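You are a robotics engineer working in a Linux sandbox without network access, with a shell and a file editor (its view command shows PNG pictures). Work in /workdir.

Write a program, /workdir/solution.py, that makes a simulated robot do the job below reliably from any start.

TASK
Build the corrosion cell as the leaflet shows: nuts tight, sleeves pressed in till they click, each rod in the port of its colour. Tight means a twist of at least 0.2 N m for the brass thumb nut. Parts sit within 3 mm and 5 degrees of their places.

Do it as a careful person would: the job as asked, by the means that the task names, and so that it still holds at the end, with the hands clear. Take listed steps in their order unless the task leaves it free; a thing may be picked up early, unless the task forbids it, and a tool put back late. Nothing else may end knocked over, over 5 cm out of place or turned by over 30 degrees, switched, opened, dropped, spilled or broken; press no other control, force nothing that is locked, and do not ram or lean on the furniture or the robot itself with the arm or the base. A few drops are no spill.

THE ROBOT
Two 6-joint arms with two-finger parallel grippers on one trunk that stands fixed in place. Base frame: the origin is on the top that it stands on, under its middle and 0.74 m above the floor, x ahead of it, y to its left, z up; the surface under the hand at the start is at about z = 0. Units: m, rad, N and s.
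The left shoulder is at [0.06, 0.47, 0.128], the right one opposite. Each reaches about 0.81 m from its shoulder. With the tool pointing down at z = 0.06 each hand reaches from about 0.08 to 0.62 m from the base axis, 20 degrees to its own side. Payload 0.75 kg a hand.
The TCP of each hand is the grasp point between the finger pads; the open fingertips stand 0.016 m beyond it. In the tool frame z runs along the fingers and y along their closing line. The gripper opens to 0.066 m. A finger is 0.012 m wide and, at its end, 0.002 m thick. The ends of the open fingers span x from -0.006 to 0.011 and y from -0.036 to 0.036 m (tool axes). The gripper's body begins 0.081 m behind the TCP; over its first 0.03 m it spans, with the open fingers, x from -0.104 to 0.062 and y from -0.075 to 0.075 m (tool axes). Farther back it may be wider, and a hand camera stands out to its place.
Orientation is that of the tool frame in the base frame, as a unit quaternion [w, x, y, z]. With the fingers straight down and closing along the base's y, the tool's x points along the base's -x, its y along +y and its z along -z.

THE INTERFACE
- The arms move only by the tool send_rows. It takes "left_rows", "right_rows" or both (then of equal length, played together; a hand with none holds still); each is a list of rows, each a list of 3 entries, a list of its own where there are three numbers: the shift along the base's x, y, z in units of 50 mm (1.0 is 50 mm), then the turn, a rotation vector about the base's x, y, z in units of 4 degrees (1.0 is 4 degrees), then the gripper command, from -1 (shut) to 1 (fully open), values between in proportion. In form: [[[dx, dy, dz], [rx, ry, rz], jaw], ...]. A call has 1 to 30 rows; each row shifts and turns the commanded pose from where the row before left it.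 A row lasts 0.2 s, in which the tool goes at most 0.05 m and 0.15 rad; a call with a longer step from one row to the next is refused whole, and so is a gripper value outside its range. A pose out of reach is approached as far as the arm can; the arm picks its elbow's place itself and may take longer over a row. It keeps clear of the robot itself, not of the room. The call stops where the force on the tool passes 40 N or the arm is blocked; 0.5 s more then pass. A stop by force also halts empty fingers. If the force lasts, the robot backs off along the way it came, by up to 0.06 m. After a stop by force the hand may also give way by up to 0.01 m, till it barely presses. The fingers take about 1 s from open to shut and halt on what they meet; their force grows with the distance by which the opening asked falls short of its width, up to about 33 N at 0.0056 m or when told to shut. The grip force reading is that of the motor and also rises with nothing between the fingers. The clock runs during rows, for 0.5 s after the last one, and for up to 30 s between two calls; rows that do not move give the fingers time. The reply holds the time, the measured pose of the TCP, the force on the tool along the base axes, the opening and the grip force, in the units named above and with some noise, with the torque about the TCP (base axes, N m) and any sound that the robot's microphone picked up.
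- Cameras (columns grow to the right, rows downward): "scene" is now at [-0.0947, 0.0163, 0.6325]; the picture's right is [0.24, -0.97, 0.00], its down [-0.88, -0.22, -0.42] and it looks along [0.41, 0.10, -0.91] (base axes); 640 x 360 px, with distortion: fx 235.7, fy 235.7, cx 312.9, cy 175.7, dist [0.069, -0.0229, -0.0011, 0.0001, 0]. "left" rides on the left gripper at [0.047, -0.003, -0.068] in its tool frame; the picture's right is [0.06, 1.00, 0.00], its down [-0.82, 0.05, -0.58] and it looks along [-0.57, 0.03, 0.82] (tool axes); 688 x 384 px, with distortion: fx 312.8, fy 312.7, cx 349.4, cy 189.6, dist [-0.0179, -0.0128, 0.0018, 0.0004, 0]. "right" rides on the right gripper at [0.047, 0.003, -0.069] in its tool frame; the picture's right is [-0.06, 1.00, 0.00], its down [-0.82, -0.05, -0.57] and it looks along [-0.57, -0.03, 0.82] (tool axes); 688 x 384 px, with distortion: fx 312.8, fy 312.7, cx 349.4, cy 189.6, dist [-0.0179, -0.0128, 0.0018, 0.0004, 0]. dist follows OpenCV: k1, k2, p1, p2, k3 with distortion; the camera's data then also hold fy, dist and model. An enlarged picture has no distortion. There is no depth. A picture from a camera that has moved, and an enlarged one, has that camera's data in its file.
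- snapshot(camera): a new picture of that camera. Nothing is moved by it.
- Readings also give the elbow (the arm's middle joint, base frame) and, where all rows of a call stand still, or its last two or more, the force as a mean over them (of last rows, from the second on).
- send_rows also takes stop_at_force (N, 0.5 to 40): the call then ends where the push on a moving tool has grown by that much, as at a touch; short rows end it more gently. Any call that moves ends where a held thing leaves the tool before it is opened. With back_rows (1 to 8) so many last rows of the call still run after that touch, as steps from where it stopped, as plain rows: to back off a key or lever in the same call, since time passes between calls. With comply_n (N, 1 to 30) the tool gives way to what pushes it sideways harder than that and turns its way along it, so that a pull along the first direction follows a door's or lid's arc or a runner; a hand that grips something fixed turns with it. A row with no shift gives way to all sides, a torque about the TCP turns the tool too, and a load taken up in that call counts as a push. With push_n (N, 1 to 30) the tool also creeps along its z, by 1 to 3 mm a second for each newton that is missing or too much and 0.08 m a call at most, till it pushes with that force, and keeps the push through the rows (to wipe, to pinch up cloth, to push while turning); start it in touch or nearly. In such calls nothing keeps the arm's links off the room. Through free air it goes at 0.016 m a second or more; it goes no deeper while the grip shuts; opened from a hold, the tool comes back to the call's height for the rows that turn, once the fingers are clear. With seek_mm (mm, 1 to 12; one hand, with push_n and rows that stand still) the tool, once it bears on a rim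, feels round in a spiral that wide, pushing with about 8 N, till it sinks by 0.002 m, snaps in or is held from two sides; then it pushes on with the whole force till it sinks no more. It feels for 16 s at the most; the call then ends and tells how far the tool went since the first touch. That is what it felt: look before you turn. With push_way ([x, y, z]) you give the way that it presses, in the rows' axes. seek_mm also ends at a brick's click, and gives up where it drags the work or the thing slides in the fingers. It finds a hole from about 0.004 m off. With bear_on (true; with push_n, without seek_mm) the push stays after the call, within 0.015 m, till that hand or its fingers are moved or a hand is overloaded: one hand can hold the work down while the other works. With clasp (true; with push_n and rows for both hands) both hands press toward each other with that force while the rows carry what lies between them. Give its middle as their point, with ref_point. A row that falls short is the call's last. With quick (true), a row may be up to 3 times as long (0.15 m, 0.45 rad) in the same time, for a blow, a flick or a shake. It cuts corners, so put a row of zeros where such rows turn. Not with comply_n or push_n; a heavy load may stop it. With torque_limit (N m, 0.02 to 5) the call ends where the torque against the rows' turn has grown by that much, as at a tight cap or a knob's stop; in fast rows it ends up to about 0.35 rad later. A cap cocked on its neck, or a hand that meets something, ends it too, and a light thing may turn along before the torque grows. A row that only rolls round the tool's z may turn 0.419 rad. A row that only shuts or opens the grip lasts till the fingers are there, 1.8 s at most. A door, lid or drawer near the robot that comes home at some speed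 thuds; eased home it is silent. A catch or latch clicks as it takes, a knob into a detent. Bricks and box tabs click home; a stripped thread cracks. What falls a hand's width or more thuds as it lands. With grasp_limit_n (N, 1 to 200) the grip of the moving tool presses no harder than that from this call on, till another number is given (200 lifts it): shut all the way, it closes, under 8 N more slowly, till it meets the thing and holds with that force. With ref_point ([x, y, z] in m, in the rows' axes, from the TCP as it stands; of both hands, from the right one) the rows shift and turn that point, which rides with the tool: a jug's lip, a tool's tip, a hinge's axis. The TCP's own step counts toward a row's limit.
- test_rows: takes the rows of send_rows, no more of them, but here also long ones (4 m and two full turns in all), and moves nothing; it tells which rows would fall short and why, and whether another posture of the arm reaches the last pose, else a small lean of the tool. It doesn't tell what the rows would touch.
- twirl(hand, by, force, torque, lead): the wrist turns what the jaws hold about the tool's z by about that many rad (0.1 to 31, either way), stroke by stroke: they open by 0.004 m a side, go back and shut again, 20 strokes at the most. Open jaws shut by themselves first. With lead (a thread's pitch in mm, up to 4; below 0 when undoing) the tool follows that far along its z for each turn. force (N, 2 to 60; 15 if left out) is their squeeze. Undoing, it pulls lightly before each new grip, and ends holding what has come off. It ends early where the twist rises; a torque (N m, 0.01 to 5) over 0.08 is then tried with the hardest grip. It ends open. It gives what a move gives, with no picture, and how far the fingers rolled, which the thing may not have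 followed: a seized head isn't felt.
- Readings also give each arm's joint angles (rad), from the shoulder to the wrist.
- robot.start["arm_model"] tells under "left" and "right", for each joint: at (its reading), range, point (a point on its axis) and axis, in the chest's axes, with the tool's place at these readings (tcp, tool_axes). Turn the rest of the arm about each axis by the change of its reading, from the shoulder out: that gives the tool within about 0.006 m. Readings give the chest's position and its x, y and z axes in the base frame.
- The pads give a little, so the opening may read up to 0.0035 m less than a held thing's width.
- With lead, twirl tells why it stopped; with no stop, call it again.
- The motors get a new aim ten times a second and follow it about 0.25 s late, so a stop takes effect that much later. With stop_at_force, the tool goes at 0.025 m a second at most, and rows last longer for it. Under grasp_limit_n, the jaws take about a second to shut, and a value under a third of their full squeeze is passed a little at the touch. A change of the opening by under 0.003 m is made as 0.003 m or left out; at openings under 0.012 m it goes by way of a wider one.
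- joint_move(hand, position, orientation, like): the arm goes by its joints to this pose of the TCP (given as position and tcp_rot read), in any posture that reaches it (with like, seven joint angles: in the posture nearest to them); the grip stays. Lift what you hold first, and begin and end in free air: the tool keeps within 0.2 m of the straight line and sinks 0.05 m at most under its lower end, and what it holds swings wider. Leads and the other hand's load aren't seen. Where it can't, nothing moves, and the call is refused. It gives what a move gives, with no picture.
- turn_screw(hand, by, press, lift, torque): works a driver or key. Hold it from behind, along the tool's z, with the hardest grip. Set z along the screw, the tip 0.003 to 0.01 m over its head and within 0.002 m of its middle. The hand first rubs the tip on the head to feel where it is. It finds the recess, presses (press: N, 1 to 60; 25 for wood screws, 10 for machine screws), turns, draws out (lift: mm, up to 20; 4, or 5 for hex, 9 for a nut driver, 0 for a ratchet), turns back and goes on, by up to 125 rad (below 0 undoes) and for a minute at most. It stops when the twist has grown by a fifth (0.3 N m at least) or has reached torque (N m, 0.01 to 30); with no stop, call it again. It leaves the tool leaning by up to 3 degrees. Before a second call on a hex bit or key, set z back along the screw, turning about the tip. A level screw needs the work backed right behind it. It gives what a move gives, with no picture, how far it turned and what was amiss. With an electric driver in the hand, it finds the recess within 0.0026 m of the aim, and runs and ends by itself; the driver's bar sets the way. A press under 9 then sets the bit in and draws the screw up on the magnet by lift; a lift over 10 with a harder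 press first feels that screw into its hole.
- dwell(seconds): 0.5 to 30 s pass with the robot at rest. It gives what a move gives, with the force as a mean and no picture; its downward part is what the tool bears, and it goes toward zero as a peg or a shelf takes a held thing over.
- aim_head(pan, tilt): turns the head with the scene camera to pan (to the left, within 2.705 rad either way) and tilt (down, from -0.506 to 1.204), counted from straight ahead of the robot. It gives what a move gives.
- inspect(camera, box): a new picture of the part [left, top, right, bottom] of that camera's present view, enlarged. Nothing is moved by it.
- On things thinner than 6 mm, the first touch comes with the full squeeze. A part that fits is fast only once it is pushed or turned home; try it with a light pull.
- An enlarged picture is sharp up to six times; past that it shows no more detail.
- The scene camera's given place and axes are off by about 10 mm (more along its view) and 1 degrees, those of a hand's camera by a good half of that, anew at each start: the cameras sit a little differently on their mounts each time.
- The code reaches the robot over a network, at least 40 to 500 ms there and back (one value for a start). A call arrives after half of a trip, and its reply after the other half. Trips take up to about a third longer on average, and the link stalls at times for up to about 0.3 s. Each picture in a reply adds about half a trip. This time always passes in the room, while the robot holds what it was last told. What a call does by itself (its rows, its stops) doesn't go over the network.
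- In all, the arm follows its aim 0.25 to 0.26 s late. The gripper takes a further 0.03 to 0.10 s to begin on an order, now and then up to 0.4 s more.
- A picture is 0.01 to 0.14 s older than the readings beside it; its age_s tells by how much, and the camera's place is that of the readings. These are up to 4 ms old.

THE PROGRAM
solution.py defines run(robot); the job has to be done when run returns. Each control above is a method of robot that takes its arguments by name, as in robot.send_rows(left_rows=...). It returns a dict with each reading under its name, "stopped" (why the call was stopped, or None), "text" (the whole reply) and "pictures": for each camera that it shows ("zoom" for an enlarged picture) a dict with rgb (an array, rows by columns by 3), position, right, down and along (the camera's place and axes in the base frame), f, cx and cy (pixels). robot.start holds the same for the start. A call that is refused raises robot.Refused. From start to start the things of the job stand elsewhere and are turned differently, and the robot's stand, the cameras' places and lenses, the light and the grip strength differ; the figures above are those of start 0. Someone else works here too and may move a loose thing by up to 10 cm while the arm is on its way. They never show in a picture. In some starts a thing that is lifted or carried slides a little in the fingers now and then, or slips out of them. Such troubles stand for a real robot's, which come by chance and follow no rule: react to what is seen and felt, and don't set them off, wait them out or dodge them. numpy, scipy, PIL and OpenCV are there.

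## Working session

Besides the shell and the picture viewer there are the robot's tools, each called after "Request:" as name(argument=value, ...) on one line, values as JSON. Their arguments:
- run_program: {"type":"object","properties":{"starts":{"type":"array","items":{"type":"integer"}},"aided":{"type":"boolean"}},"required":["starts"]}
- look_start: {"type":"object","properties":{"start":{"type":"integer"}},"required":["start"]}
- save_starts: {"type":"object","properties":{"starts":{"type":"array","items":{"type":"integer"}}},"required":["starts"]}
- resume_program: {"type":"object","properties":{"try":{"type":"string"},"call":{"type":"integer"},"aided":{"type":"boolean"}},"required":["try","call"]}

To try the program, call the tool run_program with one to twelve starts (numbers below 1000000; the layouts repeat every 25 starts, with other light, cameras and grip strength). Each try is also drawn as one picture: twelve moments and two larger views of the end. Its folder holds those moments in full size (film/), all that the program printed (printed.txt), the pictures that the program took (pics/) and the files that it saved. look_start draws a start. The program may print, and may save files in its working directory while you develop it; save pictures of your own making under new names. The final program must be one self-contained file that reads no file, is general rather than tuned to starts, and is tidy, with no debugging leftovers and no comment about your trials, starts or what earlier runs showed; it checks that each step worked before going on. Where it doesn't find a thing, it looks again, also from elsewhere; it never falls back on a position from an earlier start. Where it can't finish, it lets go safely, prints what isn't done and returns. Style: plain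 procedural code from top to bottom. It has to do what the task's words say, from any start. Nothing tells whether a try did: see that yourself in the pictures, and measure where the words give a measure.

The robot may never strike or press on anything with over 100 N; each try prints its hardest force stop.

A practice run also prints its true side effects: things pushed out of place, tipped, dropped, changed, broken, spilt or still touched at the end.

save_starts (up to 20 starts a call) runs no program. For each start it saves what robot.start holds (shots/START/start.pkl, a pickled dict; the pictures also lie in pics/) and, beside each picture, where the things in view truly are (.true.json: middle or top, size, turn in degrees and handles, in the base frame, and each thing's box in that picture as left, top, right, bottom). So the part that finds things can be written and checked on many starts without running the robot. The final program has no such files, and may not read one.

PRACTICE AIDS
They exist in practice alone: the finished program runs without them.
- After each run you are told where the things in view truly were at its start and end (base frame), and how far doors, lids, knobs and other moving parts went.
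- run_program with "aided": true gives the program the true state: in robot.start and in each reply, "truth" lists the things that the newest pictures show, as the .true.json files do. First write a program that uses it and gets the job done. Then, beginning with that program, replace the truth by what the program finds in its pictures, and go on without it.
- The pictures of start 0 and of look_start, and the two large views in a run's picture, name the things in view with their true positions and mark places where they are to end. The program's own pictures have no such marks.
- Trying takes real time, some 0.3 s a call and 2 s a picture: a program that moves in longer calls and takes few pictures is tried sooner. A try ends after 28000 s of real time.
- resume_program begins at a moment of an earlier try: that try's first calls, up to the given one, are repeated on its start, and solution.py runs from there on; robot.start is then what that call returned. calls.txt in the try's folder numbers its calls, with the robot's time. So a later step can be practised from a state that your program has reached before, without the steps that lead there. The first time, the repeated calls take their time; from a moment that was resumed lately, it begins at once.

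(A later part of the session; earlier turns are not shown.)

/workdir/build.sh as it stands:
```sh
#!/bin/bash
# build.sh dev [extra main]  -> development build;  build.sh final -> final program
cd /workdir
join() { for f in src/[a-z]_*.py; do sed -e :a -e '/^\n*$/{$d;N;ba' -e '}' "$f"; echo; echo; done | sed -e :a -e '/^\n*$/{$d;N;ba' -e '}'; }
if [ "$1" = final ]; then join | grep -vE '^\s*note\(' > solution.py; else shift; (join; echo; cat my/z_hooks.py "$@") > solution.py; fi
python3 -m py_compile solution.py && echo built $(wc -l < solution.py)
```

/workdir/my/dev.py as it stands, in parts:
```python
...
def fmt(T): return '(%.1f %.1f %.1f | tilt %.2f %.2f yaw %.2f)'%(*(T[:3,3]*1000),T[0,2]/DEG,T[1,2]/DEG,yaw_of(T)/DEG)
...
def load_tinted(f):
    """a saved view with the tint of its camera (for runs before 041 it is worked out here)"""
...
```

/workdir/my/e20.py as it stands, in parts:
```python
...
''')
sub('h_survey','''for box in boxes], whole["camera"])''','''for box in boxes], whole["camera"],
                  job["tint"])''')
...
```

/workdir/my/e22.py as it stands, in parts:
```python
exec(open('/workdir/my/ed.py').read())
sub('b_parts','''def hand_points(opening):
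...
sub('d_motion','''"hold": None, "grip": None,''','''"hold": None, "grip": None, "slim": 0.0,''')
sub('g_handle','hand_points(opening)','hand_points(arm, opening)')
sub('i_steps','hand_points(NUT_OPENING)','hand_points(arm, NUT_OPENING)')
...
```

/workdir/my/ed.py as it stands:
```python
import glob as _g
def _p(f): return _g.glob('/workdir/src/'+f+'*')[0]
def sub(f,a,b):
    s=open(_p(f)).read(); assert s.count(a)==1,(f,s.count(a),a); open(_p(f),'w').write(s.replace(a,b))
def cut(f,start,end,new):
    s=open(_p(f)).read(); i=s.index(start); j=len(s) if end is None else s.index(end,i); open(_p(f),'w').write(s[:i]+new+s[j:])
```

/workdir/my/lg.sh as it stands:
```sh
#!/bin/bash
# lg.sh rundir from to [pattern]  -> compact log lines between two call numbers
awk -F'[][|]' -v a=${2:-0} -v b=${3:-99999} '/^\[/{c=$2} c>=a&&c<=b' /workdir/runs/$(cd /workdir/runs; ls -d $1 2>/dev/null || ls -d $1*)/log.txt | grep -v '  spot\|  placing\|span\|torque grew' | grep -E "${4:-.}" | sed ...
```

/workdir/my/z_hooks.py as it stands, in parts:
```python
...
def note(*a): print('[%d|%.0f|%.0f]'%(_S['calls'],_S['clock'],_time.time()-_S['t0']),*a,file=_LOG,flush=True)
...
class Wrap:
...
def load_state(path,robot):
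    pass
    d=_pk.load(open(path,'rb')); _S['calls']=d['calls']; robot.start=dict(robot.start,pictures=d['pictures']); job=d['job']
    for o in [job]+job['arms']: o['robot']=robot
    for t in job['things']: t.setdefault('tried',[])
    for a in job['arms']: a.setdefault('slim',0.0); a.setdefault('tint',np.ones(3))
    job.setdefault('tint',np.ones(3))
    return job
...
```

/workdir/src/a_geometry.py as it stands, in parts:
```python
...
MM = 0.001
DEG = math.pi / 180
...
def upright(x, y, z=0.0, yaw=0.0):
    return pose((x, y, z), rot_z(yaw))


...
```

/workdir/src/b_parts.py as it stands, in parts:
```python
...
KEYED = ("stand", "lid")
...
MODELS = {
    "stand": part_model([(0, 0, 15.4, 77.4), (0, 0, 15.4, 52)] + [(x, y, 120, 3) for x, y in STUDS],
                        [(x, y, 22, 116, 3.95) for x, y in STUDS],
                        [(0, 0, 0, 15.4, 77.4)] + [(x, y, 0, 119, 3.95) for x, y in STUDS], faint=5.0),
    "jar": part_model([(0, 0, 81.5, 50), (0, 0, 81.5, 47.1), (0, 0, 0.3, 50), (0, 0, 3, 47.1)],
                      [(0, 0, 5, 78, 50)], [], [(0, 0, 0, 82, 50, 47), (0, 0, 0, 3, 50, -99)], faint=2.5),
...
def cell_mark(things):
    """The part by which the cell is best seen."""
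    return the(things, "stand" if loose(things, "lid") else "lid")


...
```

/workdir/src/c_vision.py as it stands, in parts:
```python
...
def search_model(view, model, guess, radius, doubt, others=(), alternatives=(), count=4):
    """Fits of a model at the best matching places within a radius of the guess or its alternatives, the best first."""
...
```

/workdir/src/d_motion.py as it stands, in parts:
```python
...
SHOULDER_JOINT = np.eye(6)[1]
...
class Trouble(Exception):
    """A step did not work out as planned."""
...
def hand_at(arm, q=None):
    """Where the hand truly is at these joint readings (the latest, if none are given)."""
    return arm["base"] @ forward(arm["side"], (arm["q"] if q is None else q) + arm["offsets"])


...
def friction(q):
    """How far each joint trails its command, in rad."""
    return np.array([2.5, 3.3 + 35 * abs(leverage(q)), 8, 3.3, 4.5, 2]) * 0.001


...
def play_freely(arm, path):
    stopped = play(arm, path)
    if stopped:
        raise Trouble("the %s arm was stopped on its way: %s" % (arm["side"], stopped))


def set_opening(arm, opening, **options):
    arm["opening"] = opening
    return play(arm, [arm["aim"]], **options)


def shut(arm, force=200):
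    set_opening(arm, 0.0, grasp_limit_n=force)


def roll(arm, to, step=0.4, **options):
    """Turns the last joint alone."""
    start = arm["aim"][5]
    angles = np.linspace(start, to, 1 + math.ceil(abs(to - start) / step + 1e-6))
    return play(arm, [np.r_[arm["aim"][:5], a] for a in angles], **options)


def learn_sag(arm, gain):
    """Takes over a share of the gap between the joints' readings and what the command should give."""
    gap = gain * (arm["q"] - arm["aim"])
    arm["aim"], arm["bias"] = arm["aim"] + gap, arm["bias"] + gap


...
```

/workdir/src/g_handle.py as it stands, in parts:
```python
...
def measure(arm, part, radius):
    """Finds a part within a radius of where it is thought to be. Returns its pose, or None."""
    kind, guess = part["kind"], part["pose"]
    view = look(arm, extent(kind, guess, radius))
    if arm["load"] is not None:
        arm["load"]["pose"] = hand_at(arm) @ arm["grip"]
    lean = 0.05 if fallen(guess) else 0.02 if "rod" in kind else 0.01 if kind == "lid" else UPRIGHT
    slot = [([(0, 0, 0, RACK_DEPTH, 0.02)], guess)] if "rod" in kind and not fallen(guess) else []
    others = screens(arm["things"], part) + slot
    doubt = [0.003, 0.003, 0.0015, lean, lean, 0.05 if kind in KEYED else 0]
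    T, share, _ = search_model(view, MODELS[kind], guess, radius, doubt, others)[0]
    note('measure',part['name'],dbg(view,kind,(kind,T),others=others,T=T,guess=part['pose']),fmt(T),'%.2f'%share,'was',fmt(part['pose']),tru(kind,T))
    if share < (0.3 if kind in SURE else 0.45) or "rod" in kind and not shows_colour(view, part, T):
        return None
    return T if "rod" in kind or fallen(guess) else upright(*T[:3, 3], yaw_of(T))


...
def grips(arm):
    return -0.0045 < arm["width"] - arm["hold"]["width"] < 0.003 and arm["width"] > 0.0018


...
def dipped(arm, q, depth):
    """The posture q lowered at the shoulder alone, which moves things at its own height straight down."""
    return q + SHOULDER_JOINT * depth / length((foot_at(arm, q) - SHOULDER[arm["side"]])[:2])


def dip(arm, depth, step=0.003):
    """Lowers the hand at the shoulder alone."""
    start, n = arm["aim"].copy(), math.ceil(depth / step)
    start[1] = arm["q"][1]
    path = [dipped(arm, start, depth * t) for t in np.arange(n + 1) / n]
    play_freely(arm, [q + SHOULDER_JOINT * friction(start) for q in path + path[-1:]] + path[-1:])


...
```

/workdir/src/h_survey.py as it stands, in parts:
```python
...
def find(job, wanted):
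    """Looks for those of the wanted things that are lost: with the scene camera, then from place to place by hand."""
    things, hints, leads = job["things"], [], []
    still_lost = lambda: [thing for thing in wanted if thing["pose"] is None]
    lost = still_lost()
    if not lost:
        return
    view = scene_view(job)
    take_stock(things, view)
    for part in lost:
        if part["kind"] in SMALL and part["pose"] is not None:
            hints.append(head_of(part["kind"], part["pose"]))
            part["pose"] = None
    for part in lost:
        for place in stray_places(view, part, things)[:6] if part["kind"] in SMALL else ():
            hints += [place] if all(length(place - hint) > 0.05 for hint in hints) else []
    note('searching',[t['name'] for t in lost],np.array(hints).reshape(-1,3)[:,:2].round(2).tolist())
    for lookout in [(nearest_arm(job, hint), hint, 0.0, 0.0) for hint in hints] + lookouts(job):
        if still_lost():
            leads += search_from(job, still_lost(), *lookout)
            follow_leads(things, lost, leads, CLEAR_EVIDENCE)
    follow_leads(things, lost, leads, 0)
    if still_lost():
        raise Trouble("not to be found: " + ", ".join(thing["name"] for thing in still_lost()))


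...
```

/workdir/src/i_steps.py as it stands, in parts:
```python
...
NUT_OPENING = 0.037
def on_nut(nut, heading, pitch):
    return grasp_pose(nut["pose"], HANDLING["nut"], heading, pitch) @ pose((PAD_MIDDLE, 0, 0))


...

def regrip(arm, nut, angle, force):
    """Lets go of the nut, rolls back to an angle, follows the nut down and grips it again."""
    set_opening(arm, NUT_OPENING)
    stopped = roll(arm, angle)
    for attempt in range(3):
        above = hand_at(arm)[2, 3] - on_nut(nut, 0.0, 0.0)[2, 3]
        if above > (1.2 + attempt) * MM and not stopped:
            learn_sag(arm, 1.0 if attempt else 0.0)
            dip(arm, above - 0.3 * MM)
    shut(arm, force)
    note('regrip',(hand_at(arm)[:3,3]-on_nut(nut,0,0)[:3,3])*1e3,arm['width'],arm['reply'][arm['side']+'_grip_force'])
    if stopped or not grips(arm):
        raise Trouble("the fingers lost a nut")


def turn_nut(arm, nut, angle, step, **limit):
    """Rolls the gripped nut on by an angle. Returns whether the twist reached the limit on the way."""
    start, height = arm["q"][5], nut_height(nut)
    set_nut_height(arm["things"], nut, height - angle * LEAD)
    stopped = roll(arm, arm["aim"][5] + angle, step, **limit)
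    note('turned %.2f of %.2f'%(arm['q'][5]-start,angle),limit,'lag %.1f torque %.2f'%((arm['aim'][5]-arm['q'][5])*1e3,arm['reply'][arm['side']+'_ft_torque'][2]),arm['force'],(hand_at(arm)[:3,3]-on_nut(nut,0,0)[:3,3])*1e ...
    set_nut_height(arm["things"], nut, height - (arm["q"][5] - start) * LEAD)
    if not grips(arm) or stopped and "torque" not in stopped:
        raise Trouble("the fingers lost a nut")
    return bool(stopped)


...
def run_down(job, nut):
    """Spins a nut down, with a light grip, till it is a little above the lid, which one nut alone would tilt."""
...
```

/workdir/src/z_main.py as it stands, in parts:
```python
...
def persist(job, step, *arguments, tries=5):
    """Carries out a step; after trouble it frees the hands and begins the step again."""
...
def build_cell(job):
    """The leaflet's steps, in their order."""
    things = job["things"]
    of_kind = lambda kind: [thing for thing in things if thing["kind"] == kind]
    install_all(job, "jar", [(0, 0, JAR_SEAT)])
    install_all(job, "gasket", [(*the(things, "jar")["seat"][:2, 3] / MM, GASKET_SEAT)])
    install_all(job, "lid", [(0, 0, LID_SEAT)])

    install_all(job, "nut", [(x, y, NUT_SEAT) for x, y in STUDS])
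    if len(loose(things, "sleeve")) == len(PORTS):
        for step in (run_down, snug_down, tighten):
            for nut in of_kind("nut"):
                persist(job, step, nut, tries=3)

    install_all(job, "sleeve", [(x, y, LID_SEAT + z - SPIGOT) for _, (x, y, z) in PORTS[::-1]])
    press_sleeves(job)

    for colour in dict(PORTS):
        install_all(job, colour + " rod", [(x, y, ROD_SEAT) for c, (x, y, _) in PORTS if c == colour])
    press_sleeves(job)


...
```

```bash
cd /workdir && W=200 my/lg.sh 046_start69 313 340 | grep -v "any way"; cat src/f_find.py
```

```text
313 lie nut #91 [370. 14. 104.] (368.4 16.2 109.6 | -0.1 0.6 -0.0) tilt 1 evidence 41 share 0.69 
314 lie nut #92 [276. -4. 104.] (276.7 -6.6 116.6 | -0.1 0 -26.3) tilt 180 evidence 22 share 0.60 
315 lie nut #93 [242. 38. 104.] (241.1 28.1 116.9 | -57.1 3.8 176.1) tilt 93 evidence -36 share 0.28 
316 lie nut #94 [252. -24. 104.] (262.5 -35.3 122.9 | -1.2 24.2 95.2) tilt 155 evidence -40 share 0.30 
317 lie nut #95 [284. 76. 104.] (277.1 89.2 116.9 | 18.2 -54.3 -71.5) tilt 89 evidence -48 share 0.24 
318 lie nut #96 [304. -46. 104.] (304.7 -60.4 106.2 | -20.8 1.5 179.7) tilt 21 evidence -43 share 0.22 
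321 search view [271.5 -45.57 118.5 ] #97
322 lie nut #98 [298. -36. 15.4] (278.2 -32.0 28.4 | 57.3 0 0.0) tilt 90 evidence 0 share 0.00 
323 lie nut #99 [258. -22. 42.] (258.0 -20.4 42.0 | 0 0.0 0.0) tilt 0 evidence 0 share 0.00 
324 lie nut #100 [296. -44. 42.] (294.4 -41.6 42.0 | 0 0.0 0.0) tilt 0 evidence 0 share 0.00 
325 lie nut #101 [370. 20. 104.] (368.1 17.4 108.7 | -0.4 -0.1 -0.0) tilt 0 evidence 55 share 0.76 
326 lie nut #102 [276. -16. 104.] (276.3 -14.3 116.9 | 0 -0.1 149.6) tilt 180 evidence 30 share 0.64 
327 lie nut #103 [252. -36. 104.] (259.7 -46.2 123.0 | 23.3 -2.6 -12.3) tilt 156 evidence -25 share 0.34 
328 lie nut #104 [360. -12. 104.] (361.7 -7.8 107.8 | -18.9 15.4 135.6) tilt 25 evidence -36 share 0.27 
329 lie nut #105 [296. 68. 104.] (290.1 62.2 116.9 | -56.3 -9.7 -169.8) tilt 94 evidence -57 share 0.17 
330 lie nut #106 [242. 30. 104.] (241.6 18.3 116.7 | -56.8 5.4 174.8) tilt 85 evidence -49 share 0.25 
331 lie nut #107 [350. 40. 104.] (345.6 37.0 115.4 | 39.9 -40.8 -45.7) tilt 95 evidence -24 share 0.39 
331 UPRIGHT nut right 63.44985694920182 0 0.7783429256344921
333 measure lid #108 (303.2 10.8 93.4 | 0 0.1 5.3) 0.99 
333 TROUBLE a pose is out of the right arm's reach File "solution.py", line 715, in need_joints
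333 STEP clear_the_hands [] 
334 END rss 347 MB cpu 200
# ---------------------------------------------------------------- finding the parts in a view

BENCH = (-0.04, 0.68, -0.62, 0.64)      # the part of the bench within the arms' reach: least and most x and y
CELL = 2 * MM                           # the pixel of a map of the bench
SURE = {"jar": 0.45, "nut": 0.5}       # the share of a model's edges that has to be met, where it is not 0.7

# Hue and its spread in degrees, least and most saturation, least and most value.
COLOURS = {
    "bench": (139, 9, 0.14, 0.3, 0.5, 1.3), "glass": (140, 22, 0.09, 0.42, 0.45, 1.3),
    "steel": (185, 29, 0.06, 0.3, 0.4, 1.15), "white": (0, 180, 0, 0.135, 0.95, 9), "black": (0, 180, 0, 0.14, 0, 0.62),
    "brass": (48, 22, 0.13, 1, 0.25, 9), "orange": (15, 8, 0.45, 1, 0.5, 9), "red": (3, 9, 0.5, 1, 0.35, 9),
    "yellow": (50, 9, 0.6, 1, 0.5, 9), "green": (131, 14, 0.45, 1, 0.3, 9), "blue": (216, 14, 0.4, 1, 0.3, 9),
    "purple": (268, 20, 0.28, 1, 0.3, 9)}

# How a part looks from above: the colours that it may show, and in mm at which height and between which radii.
SPOTS = {"stand": (["steel"], 14, 0, 77), "gasket": (["orange"], 8, 43, 57), "lid": (["white"], 10, 48, 78),
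         "nut": (["brass", "white"], 10, 5, 13), "sleeve": (["black"], 14, 0, 10),
         **{colour + " rod": ([colour], 8, 0, 9) for colour, _ in PORTS}}


def painted(view, colour):
    """Which pixels have a colour, with the light set such that the green bench looks as usual."""
    if "hsv" not in view:
        few = view["rgb"][::4, ::4].reshape(-1, 3) + 1
        green = few[(abs(few / few[:, 1:2] - BENCH_GREEN).max(1) < 0.06) & (few[:, 1] > 45)]
        bench = np.median(green, axis=0) if len(green) > 200 else 185 * BENCH_GREEN
        view["hsv"] = cv2.cvtColor((view["rgb"] / bench * BENCH_GREEN).astype(np.float32), cv2.COLOR_RGB2HSV)
    hue, spread, s0, s1, v0, v1 = COLOURS[colour]
    h, s, v = cv2.split(view["hsv"])
    return ((abs((h - hue + 180) % 360 - 180) <= spread) & (s >= s0) & (s <= s1) & (v >= v0) & (v <= v1)).astype(np.float32)


def bench_map(view, layer, z):
    """A layer of the picture laid out on the level plane at height z; zero where that is out of sight."""
    x, y = np.meshgrid(np.arange(*BENCH[:2], CELL), np.arange(*BENCH[2:], CELL))
    pixels = project(view, np.dstack([x, y, np.full(x.shape, z)]))
    return sample(layer, pixels) * in_sight(view, pixels)


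def map_place(score):
    row, column = np.unravel_index(score.argmax(), score.shape)
    return np.array([BENCH[0] + column * CELL, BENCH[2] + row * CELL])


def kernel_axes(reach, yaw=0.0):
    ticks = np.arange(-int(reach / CELL), int(reach / CELL) + 1) * CELL
    x, y = np.meshgrid(ticks, ticks)
    return x * math.cos(yaw) + y * math.sin(yaw), y * math.cos(yaw) - x * math.sin(yaw)


def mean_under(layer, kernel):
    kernel = kernel.astype(np.float32) / np.count_nonzero(kernel)
    return cv2.filter2D(layer, -1, kernel, borderType=cv2.BORDER_CONSTANT)


def colour_score(view, name, foot):
    """A map of how well a part's colour fills its shape and not the ring round it."""
    colours, z, hole, radius = SPOTS[name]
    r = np.hypot(*kernel_axes((1.3 * radius + 10) * MM)) / MM
    body, ring = (r >= hole) & (r <= radius), (r > 1.15 * radius + 4) & (r <= 1.3 * radius + 10)
    seen = bench_map(view, np.ones(view["size"][::-1], np.float32), foot + z * MM)
    layers = [bench_map(view, painted(view, colour), foot + z * MM) for colour in colours]
    return np.max([mean_under(layer, body) / np.maximum(mean_under(seen, body), 0.6)
                   - mean_under(layer, ring) / np.maximum(mean_under(seen, ring), 0.3) for layer in layers], axis=0)


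def glass_score(view):
    """A map of how clearly the bench darkens inside the two rims of a jar."""
    x, y = kernel_axes(0.056)
    rim = (abs(np.hypot(x, y) - 0.05) < 0.0025) / 0.05
    shade, score = np.log(cv2.GaussianBlur(view["rgb"][..., 0], (0, 0), 1) + 10), 0
    for z in (0.001, 0.081):
        level = cv2.GaussianBlur(bench_map(view, shade, z), (0, 0), 0.8)
        dx, dy = (cv2.Sobel(level, cv2.CV_32F, *d) / 8 for d in ((1, 0), (0, 1)))
        weight = cv2.erode(bench_map(view, painted(view, "glass"), z), np.ones((5, 5))) / np.hypot(np.hypot(dx, dy), 0.012)
        score = score + (mean_under(dx * weight, x * rim) + mean_under(dy * weight, y * rim)) / 2
    return score


def spots(view, name, count, foot):
    """The places where a part of this name may be, the clearest first."""
    score, radius = (glass_score(view), 50) if name == "jar" else (colour_score(view, name, foot), SPOTS[name][3])
    places = []
    while len(places) < count and score.max() > 0.2:
        places.append(map_place(score))
        row, column = np.unravel_index(score.argmax(), score.shape)
        cv2.circle(score, (int(column), int(row)), int(1.35 * radius * MM / CELL), 0, -1)
    return places


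def likely_turns(view, kind, T):
    """How a keyed part may be turned: the lid by the colours of its ports, the stand by its studs."""
    turns = np.arange(120) * 3 * DEG
    poses = [T @ upright(0, 0, 0, turn) for turn in turns]
    if kind == "lid":
        ring = np.array([polar(11, a) + (0,) for a in np.arange(8) * math.pi / 4])
        scores = sum(sample(painted(view, colour), project(view, [apply(P, (port + ring) * MM) for P in poses])).sum(1)
                     for colour, port in PORTS[1:])
        return [turns[np.convolve(np.tile(scores, 3), np.hanning(7), "same")[120:240].argmax()]]
    studs = dict(MODELS[kind], rims=MODELS[kind]["rims"][2:])
    scores = np.array([edge_scores(view, studs, P, np.zeros((1, 3)), 1.5)[0] for P in poses])
    best = turns[scores.argmax()]
    return [best + a * DEG for a in (0, 110, 125, -110, -125)]


def fit_part(view, kind, guess, radius, lean, others=()):
    """Fits a standing part within a radius of a guess, however it is turned. Returns pose, share and covariance."""
    model, keyed = MODELS[kind], kind in KEYED
    doubt = [0.004, 0.004, 0.3 * lean, lean, lean, 0.05 if keyed else 0]
    plain = dict(model, rims=model["rims"][:2], flanks=[]) if keyed else model
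    fit = search_model(view, plain, guess, radius, doubt, others)[0]
    if not keyed:
        return fit
    fits = [fit_model([view], model, fit[0] @ upright(0, 0, 0, turn), doubt, 0.004, others)
            for turn in likely_turns(view, kind, fit[0])]
    return max(fits, key=lambda fit: fit[1])


def find_parts(view, kind, count, things, foot=0.0):
    """Poses of up to so many parts of one kind that stand where nothing is known to be."""
    model, found = MODELS[kind], []
    taken = [(t["pose"], MODELS[t["kind"]]["radius"]) for t in things if t["kind"] in MODELS and t["pose"] is not None]
    for place in spots(view, kind, count + (14 if model["radius"] < 0.02 else 3), foot):
        guess = upright(*place, foot)
        T, share, _ = fit_part(view, kind, guess, 0.006 + 0.25 * model["radius"], 0.025, screens(things, {"pose": guess}))
        note('  spot',kind,place*1e3,fmt(T),'%.2f'%share)
        middle = on_plane(view, project(view, apply(T, (0, 0, model["middle"]))), foot + model["middle"])[0]
        T = upright(*middle[:2], foot, yaw_of(T))
        if share > SURE.get(kind, 0.7) and all(apart(T, P) > 0.75 * (model["radius"] + radius) for P, radius in taken):
            found.append(T)
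            taken.append((T, model["radius"]))
        if len(found) == count:
            break
    return found


def best_placing(score_of, yaws, least):
    scores = [(score.max(), map_place(score), yaw) for yaw in yaws for score in [score_of(yaw)]]
    best, place, yaw = max(scores, key=lambda entry: entry[0])
    note('  placing',place*1e3,yaw/DEG,'%.2f'%best)
    return upright(*place, 0, yaw) if best > least else None


def find_leaflet(view):
    """The middle of the leaflet's lower edge; its x points behind the leaflet."""
    paper, bench = (bench_map(view, painted(view, colour), 0.0) for colour in ("white", "bench"))

    def score_of(yaw):
        x, y = kernel_axes(0.26, yaw)
        sheet = (x > 0) & (x < 0.03) & (abs(y) < 0.215)
        return mean_under(paper - bench, sheet) - mean_under(paper, (abs(x) < 0.03) & (abs(y) < 0.255) & ~sheet)

    return best_placing(score_of, np.arange(-15, 16) * 2 * DEG, 0.15)


def cap_map(view, colour):
    """Where a rod with a cap of this colour seems to stand in the rack."""
    layer = bench_map(view, painted(view, colour), HANDLING[rod_kind(colour)]["height"] + 0.005)
    return mean_under(layer, np.hypot(*kernel_axes(0.01)) < 0.009)


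def find_rack(view):
    """The rack's pose, from its dark body and the row of caps above it."""
    caps = np.max([cap_map(view, colour) for colour in {colour for colour, _ in PORTS}], axis=0)
    dark = bench_map(view, painted(view, "black"), 0.04)

    def score_of(yaw):
        x, y = kernel_axes(0.17, yaw)
        slots = np.min([np.hypot(x, y - slot) for slot in RACK_SLOTS], axis=0) < 0.004
        body, ends = (abs(x) < 0.02) & (abs(y) < 0.138), (abs(x) < 0.02) & (abs(abs(y) - 0.155) < 0.01)
        return mean_under(caps, slots) + mean_under(dark, body) - 0.5 * mean_under(dark, ends)

    return best_placing(score_of, np.arange(-45, 45) * 2 * DEG, 0.7)


def find_rods(view, rack, rods):
    """Gives those of the rods whose colour shows above a slot of the rack their pose."""
    places = apply(rack, [(0, slot, 0.042 - RACK_DEPTH) for slot in RACK_SLOTS])
    cells = ((places[:, :2] - (BENCH[0], BENCH[2])) / CELL)[None]
    match = np.array([sample(cv2.dilate(cap_map(view, rod["colour"]), np.ones((9, 9))), cells)[0] for rod in rods])
    note('  rods',match.max(1))
    for i, j in zip(*linear_sum_assignment(-match * [[1.0 if rod["pose"] is None else 1.1] for rod in rods])):
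        if match[i, j] > 0.3:
            rods[i]["pose"] = pose(places[j])


def tube_points(tubes):
    return [[np.add((x, y), polar(radius + MM, a)).tolist() + [z] for a in np.arange(16) * math.pi / 8 for z in (z0, z1)]
            for x, y, z0, z1, radius, _ in tubes]


def hiding(view, things):
    """The view with the robot's feet and these things blanked out, but for what shows through the jar."""
    shapes = tube_points(ROBOT_FEET)
    for thing in things:
        T, kind = thing["pose"], thing["kind"]
        if T is None or kind == "jar":
            continue
        if kind == "leaflet":
            shapes.append(apply(T, [(x, y, z) for x, z in ((0, 0), (0.17, 0.27)) for y in (-0.22, 0.22)]))
        elif kind == "rack":
            shapes.append(apply(T, lattice(-0.021, 0.021, -0.14, 0.14, 0, 0.043, 1)))
        else:
            shapes += [apply(T, points) for points in tube_points(MODELS[kind]["tubes"])]
    hidden = np.zeros(view["size"][::-1], np.uint8) if view["hidden"] is None else view["hidden"].copy()
    for points in shapes:
        pixels = project(view, points)
        pixels = np.clip(pixels[pixels[:, 0] > -1e4], -4000, 6000)
        if len(pixels) > 2:
            cv2.fillConvexPoly(hidden, cv2.convexHull(pixels.astype(np.int32)), 1)
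    return dict(view, hidden=hidden)


def take_stock(things, view, whole=True):
    """Looks in a view, of the whole bench or of a part of it, for the things that have no pose; the large ones first."""
    leaflet, rack, mark = the(things, "leaflet"), the(things, "rack"), cell_mark(things)
    if leaflet["pose"] is None:
        leaflet["pose"] = find_leaflet(view)
    for kind in ("lid", "cell", "gasket", "rod", "jar") + (("nut", "sleeve") if whole else ()):
        lost = [thing for thing in ([mark] if kind == "cell" else loose(things, kind)) if thing["pose"] is None]
        if lost and kind == "rod":
            before_leaflet = hiding(view, [thing for thing in things if thing["kind"] in ("stand", "lid")])
            found = find_rack(before_leaflet) if whole or rack["pose"] is None else None
            rack["pose"] = rack["pose"] if found is None else found
            if rack["pose"] is not None:
                standing = [rod for rod in loose(things, "rod") if rod["pose"] is None or not fallen(rod["pose"])]
                find_rods(before_leaflet, rack["pose"], standing)
        elif lost:
            foot = mark["seat"][2, 3] if kind == "cell" else 0.0
            for thing, T in zip(lost, find_parts(hiding(view, things), lost[0]["kind"], len(lost), things, foot)):
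                set_pose(things, thing, T)


# ---------------------------------------------------------------- small parts that may have fallen

LEVELS = np.array([0, 15.4, 42, 104]) * MM      # of the bench, the stand's foot, the rack and the lid
LEAST_EVIDENCE, CLEAR_EVIDENCE = 24, 45

# How a part may come to rest: its tilt in degrees, in how many directions, and how much that is favoured.
LIES = [(0, 1, 1.0), (180, 1, 1.0), (90, 24, 1.0), (25, 8, 0.85), (155, 8, 0.85)]
ROD_LIES = [(88, 36, 1.0), (75, 36, 1.0), (100, 36, 1.0), (60, 36, 0.85)]


def stray_places(view, part, things):
    """The places, on the bench or on other things, where a patch of a small part's colour shows in a view."""
    view = hiding(view, [thing for thing in things if thing["kind"] in SMALL + ("leaflet",)])
    places = np.array([(*spot, level) for level in LEVELS for spot in spots(view, part["name"], 8, level)]).reshape(-1, 3)
    ring = np.array([polar(0.03, a) + (0,) for a in HEADINGS])
    on_bench = lambda place: sample(painted(view, "bench"), project(view, place + ring)[None]).mean() > 0.3
    return [place for place, gap in zip(places, distances(places + 0.008 * UP, obstacles(things)))
            if gap > -0.002 and (on_bench(place) if place[2] == 0 else gap < 0.014)
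            and abs(place[1]) < 0.585 and min(length((place - foot)[:2]) for foot in SHOULDER.values()) > 0.118]


def fit_any_way(view, kind, place, radius, others):
    """Fits a small part that stands or lies near a place. Returns the evidence for it, its pose and its share."""
    model, fits = MODELS[kind], []
    for tilt, count, favour in ROD_LIES if "rod" in kind else LIES:
        guess, *more = [resting(kind, rot_z(a) @ rot_y(tilt * DEG), place) for a in np.arange(count) * 2 * math.pi / count]
        lean, starts = (0.15, 6) if more else (0.02, 3)
        for T, share, _ in search_model(view, model, guess, radius, [0.004] * 3 + [lean, lean, 0], others, more, starts):
            afloat = np.clip(100 * (abs(LEVELS - lowest(kind, T)).min() - 2 * MM), 0, 0.4)
            fits.append((evidence(view, model, T, others) * favour * (1 - afloat), T, share))
    note('  any way',[(round(e),round(s,2),round(tilt_of(T)/DEG),round(lowest(kind,T)*1e3)) for e,T,s in sorted(fits,key=lambda f:-f[0])[:5]])
    return max(fits, key=lambda fit: fit[0])
```

```bash
cd /workdir && cat my/y4.py | head -30; sed -n 259,274p runs/046_start69/calls.txt; cat > my/y8.py <<'EOF'

_play=play
def play(arm,path,**o):
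    r=_play(arm,path,**o)
    note('   play',len(path),'q',arm['q']*1e3,'q-aim',(arm['q']-arm['aim'])*1e3,'bias',arm['bias']*1e3,'hand',hand_at(arm)[:3,3]*1e3,'aim',hand_at(arm,arm['aim'])[:3,3]*1e3,'F',arm['force'],arm['width'],[l for l in arm['reply']['text'].split('\n') if 'reach' in l])
    return r
def run(robot):
    robot=Wrap(robot); job=load_state('/workdir/runs/046_start69/states/259.pkl',robot)
    nut=[t for t in job['things'] if t['kind']=='nut'][0]
    try: run_down(job,nut)
    except Trouble as t: print(t)
EOF
./build.sh dev my/y8.py
```

```text
def fix_state(job):
    if np.shape(job['eye'])==(6,): job['eye']=nudged(np.eye(4),job['eye'])
    return job
_rescue=rescue
def _run(robot):
    job=fix_state(load_state('/workdir/runs/034_start10/states/353.pkl',robot)); things=job['things']
    try:
        persist(job,find,things,tries=1)
    except Trouble as e: note('FIND FAILED',e)
    for t in things: note(t['name'],t['pose'] is not None and fmt(t['pose']),t['pose'] is not None and round(tilt_of(t['pose'])/DEG))
    for arm in job['arms']: park(arm)
    note('END STATE',checkpoint(job))
259 540.8 s inspect
260 544.4 s send_rows
261 544.7 s inspect
262 546.8 s send_rows
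263 548.8 s send_rows
264 550.3 s send_rows
265 551.6 s send_rows
266 553.1 s send_rows
267 554.5 s send_rows
268 556.1 s send_rows
269 558.5 s send_rows
270 560.2 s send_rows
271 561.8 s send_rows
272 565.8 s send_rows
273 567.0 s send_rows
274 569.2 s send_rows
built 2460
```

Request:
resume_program(try="046_start69", call=259)

```text
start 69: the program ran to its end; ended at 622 s after 34 calls; force stops 0; side effects: none; picture: runs/047_start69/film.png
truly, at the start (base frame, m): cell stand middle [0.298, 0.0, 0.06], turned -91.0 degrees; glass jar middle [0.11, 0.171, 0.041], turned -2.0 degrees; orange rim gasket middle [0.37, 0.168, 0.006], turned -95.0 degrees; white cell lid middle [0.255, 0.347, 0.014], turned -168.0 degrees; green specimen rod middle [0.365, -0.283, 0.077], turned -91.0 degrees; purple gas tube middle [0.364, -0.375, 0.068], turned -91.0 degrees; red graphite rod middle [0.367, -0.145, 0.068], turned -91.0 degrees; red graphite rod middle [0.365, -0.329, 0.068], turned -91.0 degrees; blue reference electrode middle [0.366, -0.237, 0.068], turned -91.0 degrees; yellow temperature probe middle [0.367, -0.191, 0.068], turned -91.0 degrees; brass thumb nut middle [0.177, -0.122, 0.008], turned -66.0 degrees; brass thumb nut middle [0.183, -0.344, 0.008], turned 8.0 degrees; brass thumb nut middle [0.182, -0.071, 0.008], turned 17.0 degrees; black port sleeve middle [0.221, 0.111, 0.012], turned 126.0 degrees; black port sleeve middle [0.439, -0.347, 0.012], turned 154.0 degrees; black port sleeve middle [0.132, -0.061, 0.012], turned -13.0 degrees
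truly, at the end (base frame, m): cell stand middle [0.298, 0.0, 0.06], turned -91.0 degrees; glass jar middle [0.298, 0.0, 0.05], turned 27.0 degrees; orange rim gasket middle [0.298, -0.001, 0.089], turned -149.0 degrees; white cell lid middle [0.298, 0.001, 0.108], turned -91.0 degrees; green specimen rod middle [0.365, -0.283, 0.077], turned -91.0 degrees; red graphite rod middle [0.367, -0.145, 0.068], turned -91.0 degrees; red graphite rod middle [0.365, -0.329, 0.068], turned -91.0 degrees; blue reference electrode middle [0.366, -0.237, 0.068], turned -91.0 degrees; yellow temperature probe middle [0.367, -0.191, 0.068], turned -91.0 degrees; brass thumb nut middle [0.363, -0.001, 0.113], turned -72.0 degrees; brass thumb nut middle [0.26, -0.053, 0.119], turned 32.0 degrees; brass thumb nut middle [0.262, 0.054, 0.119], turned 141.0 degrees; black port sleeve middle [0.221, 0.111, 0.012], turned 126.0 degrees; black port sleeve middle [0.439, -0.347, 0.012], turned 154.0 degrees; black port sleeve middle [0.132, -0.061, 0.012], turned -13.0 degrees; black port sleeve middle [0.26, -0.327, 0.012], turned 128.0 degrees
```

```bash
cd /workdir && W=290 my/lg.sh 047_start69 259 280
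```

```text
259 UPRIGHT nut right 57.463957250258154 6.0 2.1313012483519356
260 play 11 q [1006.29 722.5 656.54 -30.68 1681.24 -38.35] q-aim [ 3.36 4.74 -2.3 1.47 1.01 -0.22] bias [ -5.31 -12.18 12.33 -0.39 -6.52 -2.7 ] hand [357.68 0.64 174.63] aim [359.32 -0.81 176.56] F [-2.3 -7.2 -3.9] 0.0401 []
261 measure lid #1 (297.4 4.8 94.0 | 0.3 0 -0.5) 0.97 
262 play 4 q [1001.69 710.23 736.31 -30.68 1607.61 -39.88] q-aim [-1.48 -1.34 1.09 1.5 -2.44 -1.99] bias [-2.63 -8.39 10.49 0.79 -5.72 -2.88] hand [361.04 1.14 157.74] aim [360.45 1.19 157.29] F [1.4 3.7 0.3] 0.0401 []
263 play 6 q [1001.69 708.7 826.82 -33.75 1517.11 -36.82] q-aim [ -1.48 -5.16 12.5 -1.57 -11.56 1.08] bias [-2.63 -8.39 10.49 0.79 -5.72 -2.88] hand [362.8 2.75 131.56] aim [361.86 3.4 132.43] F [ 1.1 1.7 -0.5] 0.0401 []
263 closed in (0.1 -1.1 0.9 | -0.2 -0.1 0.1)
264 play 1 q [1001.69 708.7 826.82 -33.75 1517.11 -36.82] q-aim [ -1.48 -5.16 12.5 -1.57 -11.56 1.08] bias [-2.63 -8.39 10.49 0.79 -5.72 -2.88] hand [362.8 2.75 131.56] aim [361.86 3.4 132.43] F [ 1.9 2.6 -1.3] 0.0371 []
265 play 8 q [ 1004.76 708.7 800.74 -35.28 1538.58 -2595.5 ] q-aim [ 1.59 -5.16 -13.58 -3.11 9.91 4.5 ] bias [-2.63 -8.39 10.49 0.79 -5.72 -2.88] hand [361.87 3.92 139.48] aim [361.86 3.4 132.43] F [2. 1.9 2.6] 0.0371 []
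266 play 6 q [ 1004.76 724.04 797.67 -30.68 1538.58 -2598.56] q-aim [ 1.59 3.42 -16.64 1.5 9.91 1.44] bias [-2.63 -8.39 10.49 0.79 -5.72 -2.88] hand [361.45 4.98 131.83] aim [361.86 3.41 128.63] F [3. 6.5 2.2] 0.0371 []
267 play 1 q [ 1001.69 725.57 796.14 -35.28 1543.18 -2598.56] q-aim [ -1.48 4.95 -18.18 -3.11 14.51 1.44] bias [-2.63 -8.39 10.49 0.79 -5.72 -2.88] hand [363.34 3.03 131.37] aim [361.86 3.41 128.63] F [3.4 7.3 3.7] 0.0265 []
267 regrip [ 0.92 -1.25 -1.11] 0.0265 11.7
268 play 15 q [1004.76 720.97 808.41 -35.28 1532.45 2587.83] q-aim [ 1.59 0.35 -5.91 -3.11 3.78 -12.17] bias [-2.63 -8.39 10.49 0.79 -5.72 -2.88] hand [361.82 3.85 130.25] aim [361.86 3.41 128.63] F [0.8 1.3 0.1] 0.0265 []
268 turned 5.19 of 5.20 {} lag 12.2 torque -0.02 [0.8 1.3 0.1] [-0.6 -0.43 -1.2 ]
269 play 1 q [1004.76 720.97 809.94 -35.28 1532.45 2597.03] q-aim [ 1.59 0.35 -4.37 -3.11 3.78 -2.97] bias [-2.63 -8.39 10.49 0.79 -5.72 -2.88] hand [361.67 3.61 129.76] aim [361.86 3.41 128.63] F [3. 3.1 0.9] 0.0367 []
270 play 15 q [ 1004.76 720.97 802.27 -33.75 1538.58 -2597.03] q-aim [ 1.59 0.35 -12.04 -1.57 9.91 2.97] bias [-2.63 -8.39 10.49 0.79 -5.72 -2.88] hand [361.51 3.93 132.09] aim [361.86 3.41 128.63] F [ -5.9 -10.6 -3.6] 0.0367 []
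271 play 1 q [ 1001.69 720.97 809.94 -33.75 1529.38 -2598.56] q-aim [-1.48 0.35 -4.37 -1.57 0.71 1.44] bias [-2.63 -8.39 10.49 0.79 -5.72 -2.88] hand [363.19 3.36 129.82] aim [361.86 3.41 128.63] F [-1.4 -2.2 -0.4] 0.0269 []
271 regrip [ 0.77 -0.92 -1.63] 0.0269 11.7
272 play 15 q [1004.76 719.44 811.48 -35.28 1530.91 2587.83] q-aim [ 1.59 -1.18 -2.84 -3.11 2.24 -12.17] bias [-2.63 -8.39 10.49 0.79 -5.72 -2.88] hand [361.68 3.63 130.16] aim [361.86 3.41 128.63] F [5.7 8.2 6.5] 0.0269 []
272 turned 5.19 of 5.20 {} lag 12.2 torque 0.05 [5.7 8.2 6.5] [-0.74 -0.65 -0.25]
273 play 1 q [1004.76 719.44 814.54 -33.75 1524.78 2601.63] q-aim [ 1.59 -1.18 0.23 -1.57 -3.89 1.63] bias [-2.63 -8.39 10.49 0.79 -5.72 -2.88] hand [361.77 4.34 129.3 ] aim [361.86 3.41 128.63] F [ 7.5 10.9 3.6] 0.0367 []
274 play 15 q [ 1004.76 719.44 802.27 -33.75 1538.58 -2595.5 ] q-aim [ 1.59 -1.18 -12.04 -1.57 9.91 4.5 ] bias [-2.63 -8.39 10.49 0.79 -5.72 -2.88] hand [361.51 3.93 132.95] aim [361.86 3.41 128.63] F [-1.7 -3.8 -1.7] 0.0367 []
275 play 4 q [ 1004.76 730.17 802.27 -30.68 1535.51 -2601.63] q-aim [ 1.59 6.77 -12.04 1.5 6.84 -1.63] bias [-2.63 -8.39 10.49 0.79 -5.72 -2.88] hand [361.33 4.79 126.97] aim [361.86 3.41 127.07] F [-1.4 -3.8 -3.3] 0.0367 []
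276 play 1 q [ 1001.69 730.17 800.74 -33.75 1538.58 -2601.63] q-aim [ -1.48 6.77 -13.58 -1.57 9.91 -1.63] bias [-2.63 -8.39 10.49 0.79 -5.72 -2.88] hand [363.13 3.26 127.41] aim [361.86 3.41 127.07] F [ -8.8 -13.8 -3.3] 0.0269 []
276 regrip [ 0.71 -1.02 -3.01] 0.0269 12.3
277 play 15 q [1004.76 722.5 813.01 -35.28 1529.38 2589.36] q-aim [ 1.59 -0.9 -1.3 -3.11 0.71 -10.64] bias [-2.63 -8.39 10.49 0.79 -5.72 -2.88] hand [361.69 3.64 127.98] aim [361.86 3.41 127.07] F [ 7.3 11.6 3.2] 0.0269 []
277 turned 5.19 of 5.20 {} lag 10.6 torque 0.00 [ 7.3 11.6 3.2] [-0.73 -0.63 -1.41]
278 play 1 q [1004.76 722.5 813.01 -35.28 1529.38 2597.03] q-aim [ 1.59 -0.9 -1.3 -3.11 0.71 -2.97] bias [-2.63 -8.39 10.49 0.79 -5.72 -2.88] hand [361.69 3.64 127.98] aim [361.86 3.41 127.07] F [5. 7.1 0.5] 0.0367 []
279 play 15 q [ 1004.76 722.5 802.27 -30.68 1538.58 -2598.56] q-aim [ 1.59 -0.9 -12.04 1.5 9.91 1.44] bias [-2.63 -8.39 10.49 0.79 -5.72 -2.88] hand [361. 4.27 131.23] aim [361.86 3.41 127.07] F [2.6 2.9 1.8] 0.0367 []
280 play 4 q [ 1004.76 722.5 811.48 -33.75 1535.51 -2601.63] q-aim [ 1.59 -2.74 -2.84 -1.57 6.84 -1.63] bias [-2.63 -8.39 10.49 0.79 -5.72 -2.88] hand [360.93 3.02 128.35] aim [361.86 3.41 126.04] F [-5.5 -9.9 -4.4] 0.0367 []
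```

```bash
cd /workdir && cat > my/t68.py <<'EOF'
import re,glob,math
import numpy as np
R=[]
for f in sorted(glob.glob('runs/03[3-9]_*/log.txt')+glob.glob('runs/04[0-6]_*/log.txt')):
    cur=None; k=0; last=0
    for l in open(f):
        m=re.search(r'STEP (\w+)',l)
        if m: step=m[1]
        m=re.search(r'UPRIGHT nut (\w+) (\S+) (\S+) (\S+)',l)
        if m: cur=(m[1],float(m[3]),float(m[4])); k=0
        m=re.match(r'\[(\d+).*(regrip) \[([^\]]*)\]',l)
        if m: v=[float(x) for x in m[3].split()]; R.append((v[2],math.hypot(*v[:2]),f.split('/')[1],int(m[1]),step,*cur,k,int(m[1])-last)); k+=1
        m=re.match(r'\[(\d+).*(turned|closed in)',l)
        if m: last=int(m[1])
z=np.array([r[0] for r in R]); print(len(R),np.percentile(z,[0.1,1,10,50,90,99,99.9]))
for r in sorted(R)[:14]+sorted(R)[-5:]: print('%.1f %.1f'%r[:2],*r[2:6],'%.1f %.1f'%r[6:8],*r[8:])
EOF
python3 my/t68.py
```

```text
1196 [-7.32565 -5.5915  -1.795    0.3      1.47     2.3005   5.8065 ]
-9.6 0.9 046_start69 271 run_down right 6.0 2.1 0 4
-7.4 1.0 033_start38 255 run_down right 7.5 2.6 4 4
-7.1 0.1 038_start41 536 run_down right 3.0 1.7 3 4
-6.9 1.6 046_start64 357 run_down right 0.0 0.8 1 4
-6.9 0.3 046_start64 297 run_down left 6.0 2.3 4 4
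-6.8 0.2 046_start64 280 run_down left 6.0 2.3 0 4
-6.3 1.4 038_start40 574 snug_down left 0.0 1.3 0 4
-6.0 1.1 033_start12 371 run_down right 0.0 0.9 1 4
-6.0 1.2 038_start40 505 run_down left 0.0 0.7 5 4
-5.7 1.9 038_start33 377 snug_down left 0.0 1.3 1 4
-5.7 2.3 046_start65 367 run_down right 0.0 0.9 2 4
-5.6 1.6 038_start27 287 run_down right 0.0 0.8 2 3
-5.6 0.7 033_start14 296 run_down left 6.0 2.5 0 4
-5.5 0.7 040_start62 374 run_down right 0.0 1.0 5 4
3.0 0.8 033_start26 257 run_down right 0.0 0.7 0 4
4.0 0.9 040_start63 528 run_down right 9.0 2.8 2 4
4.8 3.2 033_start14 272 run_down left 6.0 2.3 1 4
6.1 1.8 033_start14 277 run_down left 6.0 2.3 2 4
10.0 3.5 033_start14 282 run_down left 6.0 2.3 3 4
```

```bash
cd /workdir && for a in "046_start64 272 302" "046_start64 345 366" "046_start65 352 374" "040_start62 360 380"; do set -- $a; echo $1; W=130 my/lg.sh $1 $2 $3 'regrip|turned|closed'; done
```

```text
046_start64
276 closed in (-0.2 0.5 0.4 | -0.1 0 -0.0)
280 regrip [ 0.23 0.07 -6.79] 0.0266 11.3
281 turned 5.19 of 5.20 {} lag 7.6 torque -0.02 [-6.8 9.1 -3.4] [-0.94 1.7 -0.57]
284 regrip [-0.68 -1.12 -0.33] 0.0266 12.0
285 turned 5.19 of 5.20 {} lag 12.2 torque 0.01 [-2.2 2.7 -0.1] [ 0.22 1.13 -0.65]
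288 regrip [-0.42 0.45 -3.41] 0.0266 12.1
289 turned 5.19 of 5.20 {} lag 7.6 torque 0.06 [-1.1 2.1 0.2] [-0.09 1.04 -2.86]
292 regrip [ 0.2 0.63 -0.1 ] 0.0269 12.7
293 turned 5.18 of 5.20 {} lag 12.2 torque 0.02 [ 2.1 -2.6 0.9] [-0.28 1.3 -0.53]
297 regrip [ 0.11 0.24 -6.86] 0.0262 12.5
298 turned 5.19 of 5.20 {} lag 12.2 torque 0.03 [ 1.7 -2.1 -0.4] [-0.13 1.1 -6.41]
301 regrip [ 0.48 -0.27 -3.16] 0.0266 11.5
302 turned 5.18 of 5.20 {} lag 15.2 torque 0.05 [-4.2 5.9 -0.1] [-0.2 0.68 -3.16]
046_start64
349 closed in (0.3 -0.4 -1.1 | 0 0.2 0.0)
352 regrip [-0.41 1.35 1.06] 0.0262 11.6
353 turned 5.18 of 5.20 {} lag 13.7 torque 0.02 [5. 4.3 2.4] [-0.61 2.01 2.78]
357 regrip [-0.18 1.57 -6.94] 0.0262 11.6
358 turned 5.19 of 5.20 {} lag 12.2 torque 0.07 [0.1 0.5 0.5] [-0.37 2.24 -4.07]
361 regrip [ 0.28 2. -2.45] 0.0266 12.6
362 turned 5.19 of 5.20 {} lag 7.6 torque 0.05 [-4.1 -3.2 -2.9] [-1.04 1.6 -2.79]
365 regrip [-0.41 0.93 -3.25] 0.0262 13.0
366 turned 5.19 of 5.20 {} lag 7.6 torque 0.05 [-2.2 -1.3 -1. ] [-0.82 1.81 -1.3 ]
046_start65
355 closed in (-0.5 -0.9 0.4 | -0.1 -0.1 0.1)
358 regrip [0.7 0.38 0.99] 0.0264 11.9
359 turned 5.19 of 5.20 {} lag 13.7 torque 0.03 [4.3 4.5 4. ] [-0.38 0.84 0.46]
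362 regrip [1.73 0.34 0. ] 0.0265 12.3
363 turned 5.19 of 5.20 {} lag 13.7 torque 0.06 [-8. -8. -2.6] [-0.02 1.78 0.58]
367 regrip [ 2.14 0.84 -5.68] 0.0263 12.4
368 turned 5.19 of 5.20 {} lag 10.6 torque 0.02 [-0.5 -0.2 0.7] [-0.38 0.85 -4.9 ]
371 regrip [ 1.92 0.57 -4.92] 0.0265 12.1
372 turned 5.20 of 5.20 {} lag 6.0 torque 0.01 [1.2 1. 0.6] [ 0.25 1.14 -4.33]
040_start62
360 regrip [ 0.76 -0.06 -1.89] 0.0261 11.8
361 turned 5.20 of 5.20 {} lag 4.5 torque 0.00 [ 1.8 1.4 -0.2] [-0.77 0.67 -2.23]
364 regrip [-0.77 -0.63 0.08] 0.0265 11.8
365 turned 5.19 of 5.20 {} lag 4.5 torque 0.04 [-1.6 -2.2 0.7] [-1.13 -0.26 0.56]
369 regrip [-0.55 -0.36 0.19] 0.0265 11.8
370 turned 5.19 of 5.20 {} lag 7.6 torque 0.00 [ 1.2 1.9 -0.5] [-0.79 -0.17 0.39]
374 regrip [-0.55 -0.36 -5.48] 0.0265 12.5
375 turned 5.19 of 5.20 {} lag 10.6 torque 0.03 [ 0.5 0.4 -1.5] [-1.16 -0.63 -2.78]
```

```bash
cd /workdir && cat > my/e23.py <<'EOF'
exec(open('/workdir/my/ed.py').read())
sub('g_handle','''    """Lowers the hand at the shoulder alone."""
    start, n = arm["aim"].copy(), math.ceil(depth / step)
    start[1] = arm["q"][1]
    path = [dipped(arm, start, depth * t) for t in np.arange(n + 1) / n]
    play_freely(arm, [q + SHOULDER_JOINT * friction(start) for q in path + path[-1:]] + path[-1:])''',
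'''    """Lowers the hand, or with a depth below zero raises it, at the shoulder alone."""
    start = arm["aim"].copy()
    start[1] = arm["q"][1]
    path = [dipped(arm, start, d) for d in np.linspace(0, depth, 1 + math.ceil(abs(depth) / step))]
    lead = np.sign(depth) * SHOULDER_JOINT * friction(start)
    play_freely(arm, [q + lead for q in path + path[-1:]] + path[-1:])''')
cut('i_steps','def regrip(','def turn_nut(','''def regrip(arm, nut, angle, force):
    """Lets go of the nut, rolls back to an angle, follows the nut down and grips it again at the right height."""
    above = lambda: hand_at(arm)[2, 3] - on_nut(nut, 0.0, 0.0)[2, 3]
    set_opening(arm, NUT_OPENING)
    if roll(arm, angle):
        raise Trouble("the fingers met something beside a nut")
    for _ in range(3):
        for attempt in range(4):
            if not -3 * MM < above() < (1.2 + 0.6 * attempt) * MM:
                note('   off by %.1f'%(above()*1e3),(arm['q']-arm['aim'])*1e3)
                learn_sag(arm, 1.0 if attempt else 0.0)
                dip(arm, above() - np.sign(above()) * 0.5 * MM)
        shut(arm, force)
        note('regrip',(hand_at(arm)[:3,3]-on_nut(nut,0,0)[:3,3])*1e3,arm['width'],arm['reply'][arm['side']+'_grip_force'])
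        if grips(arm) and abs(above()) < 4 * MM:
            return
        set_opening(arm, NUT_OPENING)
    raise Trouble("the fingers lost a nut")


''')
sub('z_main','persist(job, step, nut, tries=3)','persist(job, step, nut)')
sub('h_survey','''    still_lost = lambda: [thing for thing in wanted if thing["pose"] is None]
''','''    wanted = [thing for thing in wanted if thing["seat"] is None or thing is cell_mark(things)]
    still_lost = lambda: [thing for thing in wanted if thing["pose"] is None]
''')
sub('g_handle','''    T, share, _ = search_model(view, MODELS[kind], guess, radius, doubt, others)[0]
''','''    T, share, _ = search_model(view, MODELS[kind], guess, radius, doubt, others)[0]
    if share < 0.75 and kind in KEYED:
        turned = [guess @ upright(0, 0, 0, turn * DEG) for turn in (-12, -6, 6, 12)]
        T, share, _ = search_model(view, MODELS[kind], guess, radius, doubt, others, turned, 8)[0]
''')
EOF
python3 my/e23.py; grep -h "measure \(lid\|stand\)" runs/04[06]_*/log.txt | awk '{for(i=1;i<=NF;i++) if($i=="was") print $(i-1)}' | sort -n | awk '{a[NR]=$1} END{print NR, a[1],a[2],a[3],a[4],a[5],a[6],a[7],a[8],a[10],a[15],a[20],a[int(NR/20)],a[int(NR/2)]}'
cat > my/t69.py <<'EOF'
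exec(open('/workdir/my/dev.py').read())
v=load_tinted('runs/046_start69/dbg/069_lid.pkl'); g=v['guess']; doubt=[.003,.003,.0015,.01,.01,.05]
print(fmt(g)); T,s,_=search_model(v,MODELS['lid'],g,0.012,doubt,v['others'])[0]; print(fmt(T),s)
turned=[g@upright(0,0,0,t*DEG) for t in(-12,-6,6,12)]
T,s,_=search_model(v,MODELS['lid'],g,0.012,doubt,v['others'],turned,8)[0]; print(fmt(T),s)
EOF
python3 my/t69.py
```

```text
1071 0.04 0.05 0.08 0.38 0.55 0.56 0.58 0.58 0.60 0.62 0.65 0.75 0.99
(297.6 4.9 93.7 | tilt 0.00 0.00 yaw -0.52)
(303.5 10.8 93.6 | tilt 0.13 -0.01 yaw -3.68) 0.37398373983739835
(303.4 10.8 93.9 | tilt 0.26 -0.13 yaw 5.50) 0.9221902017291066
```

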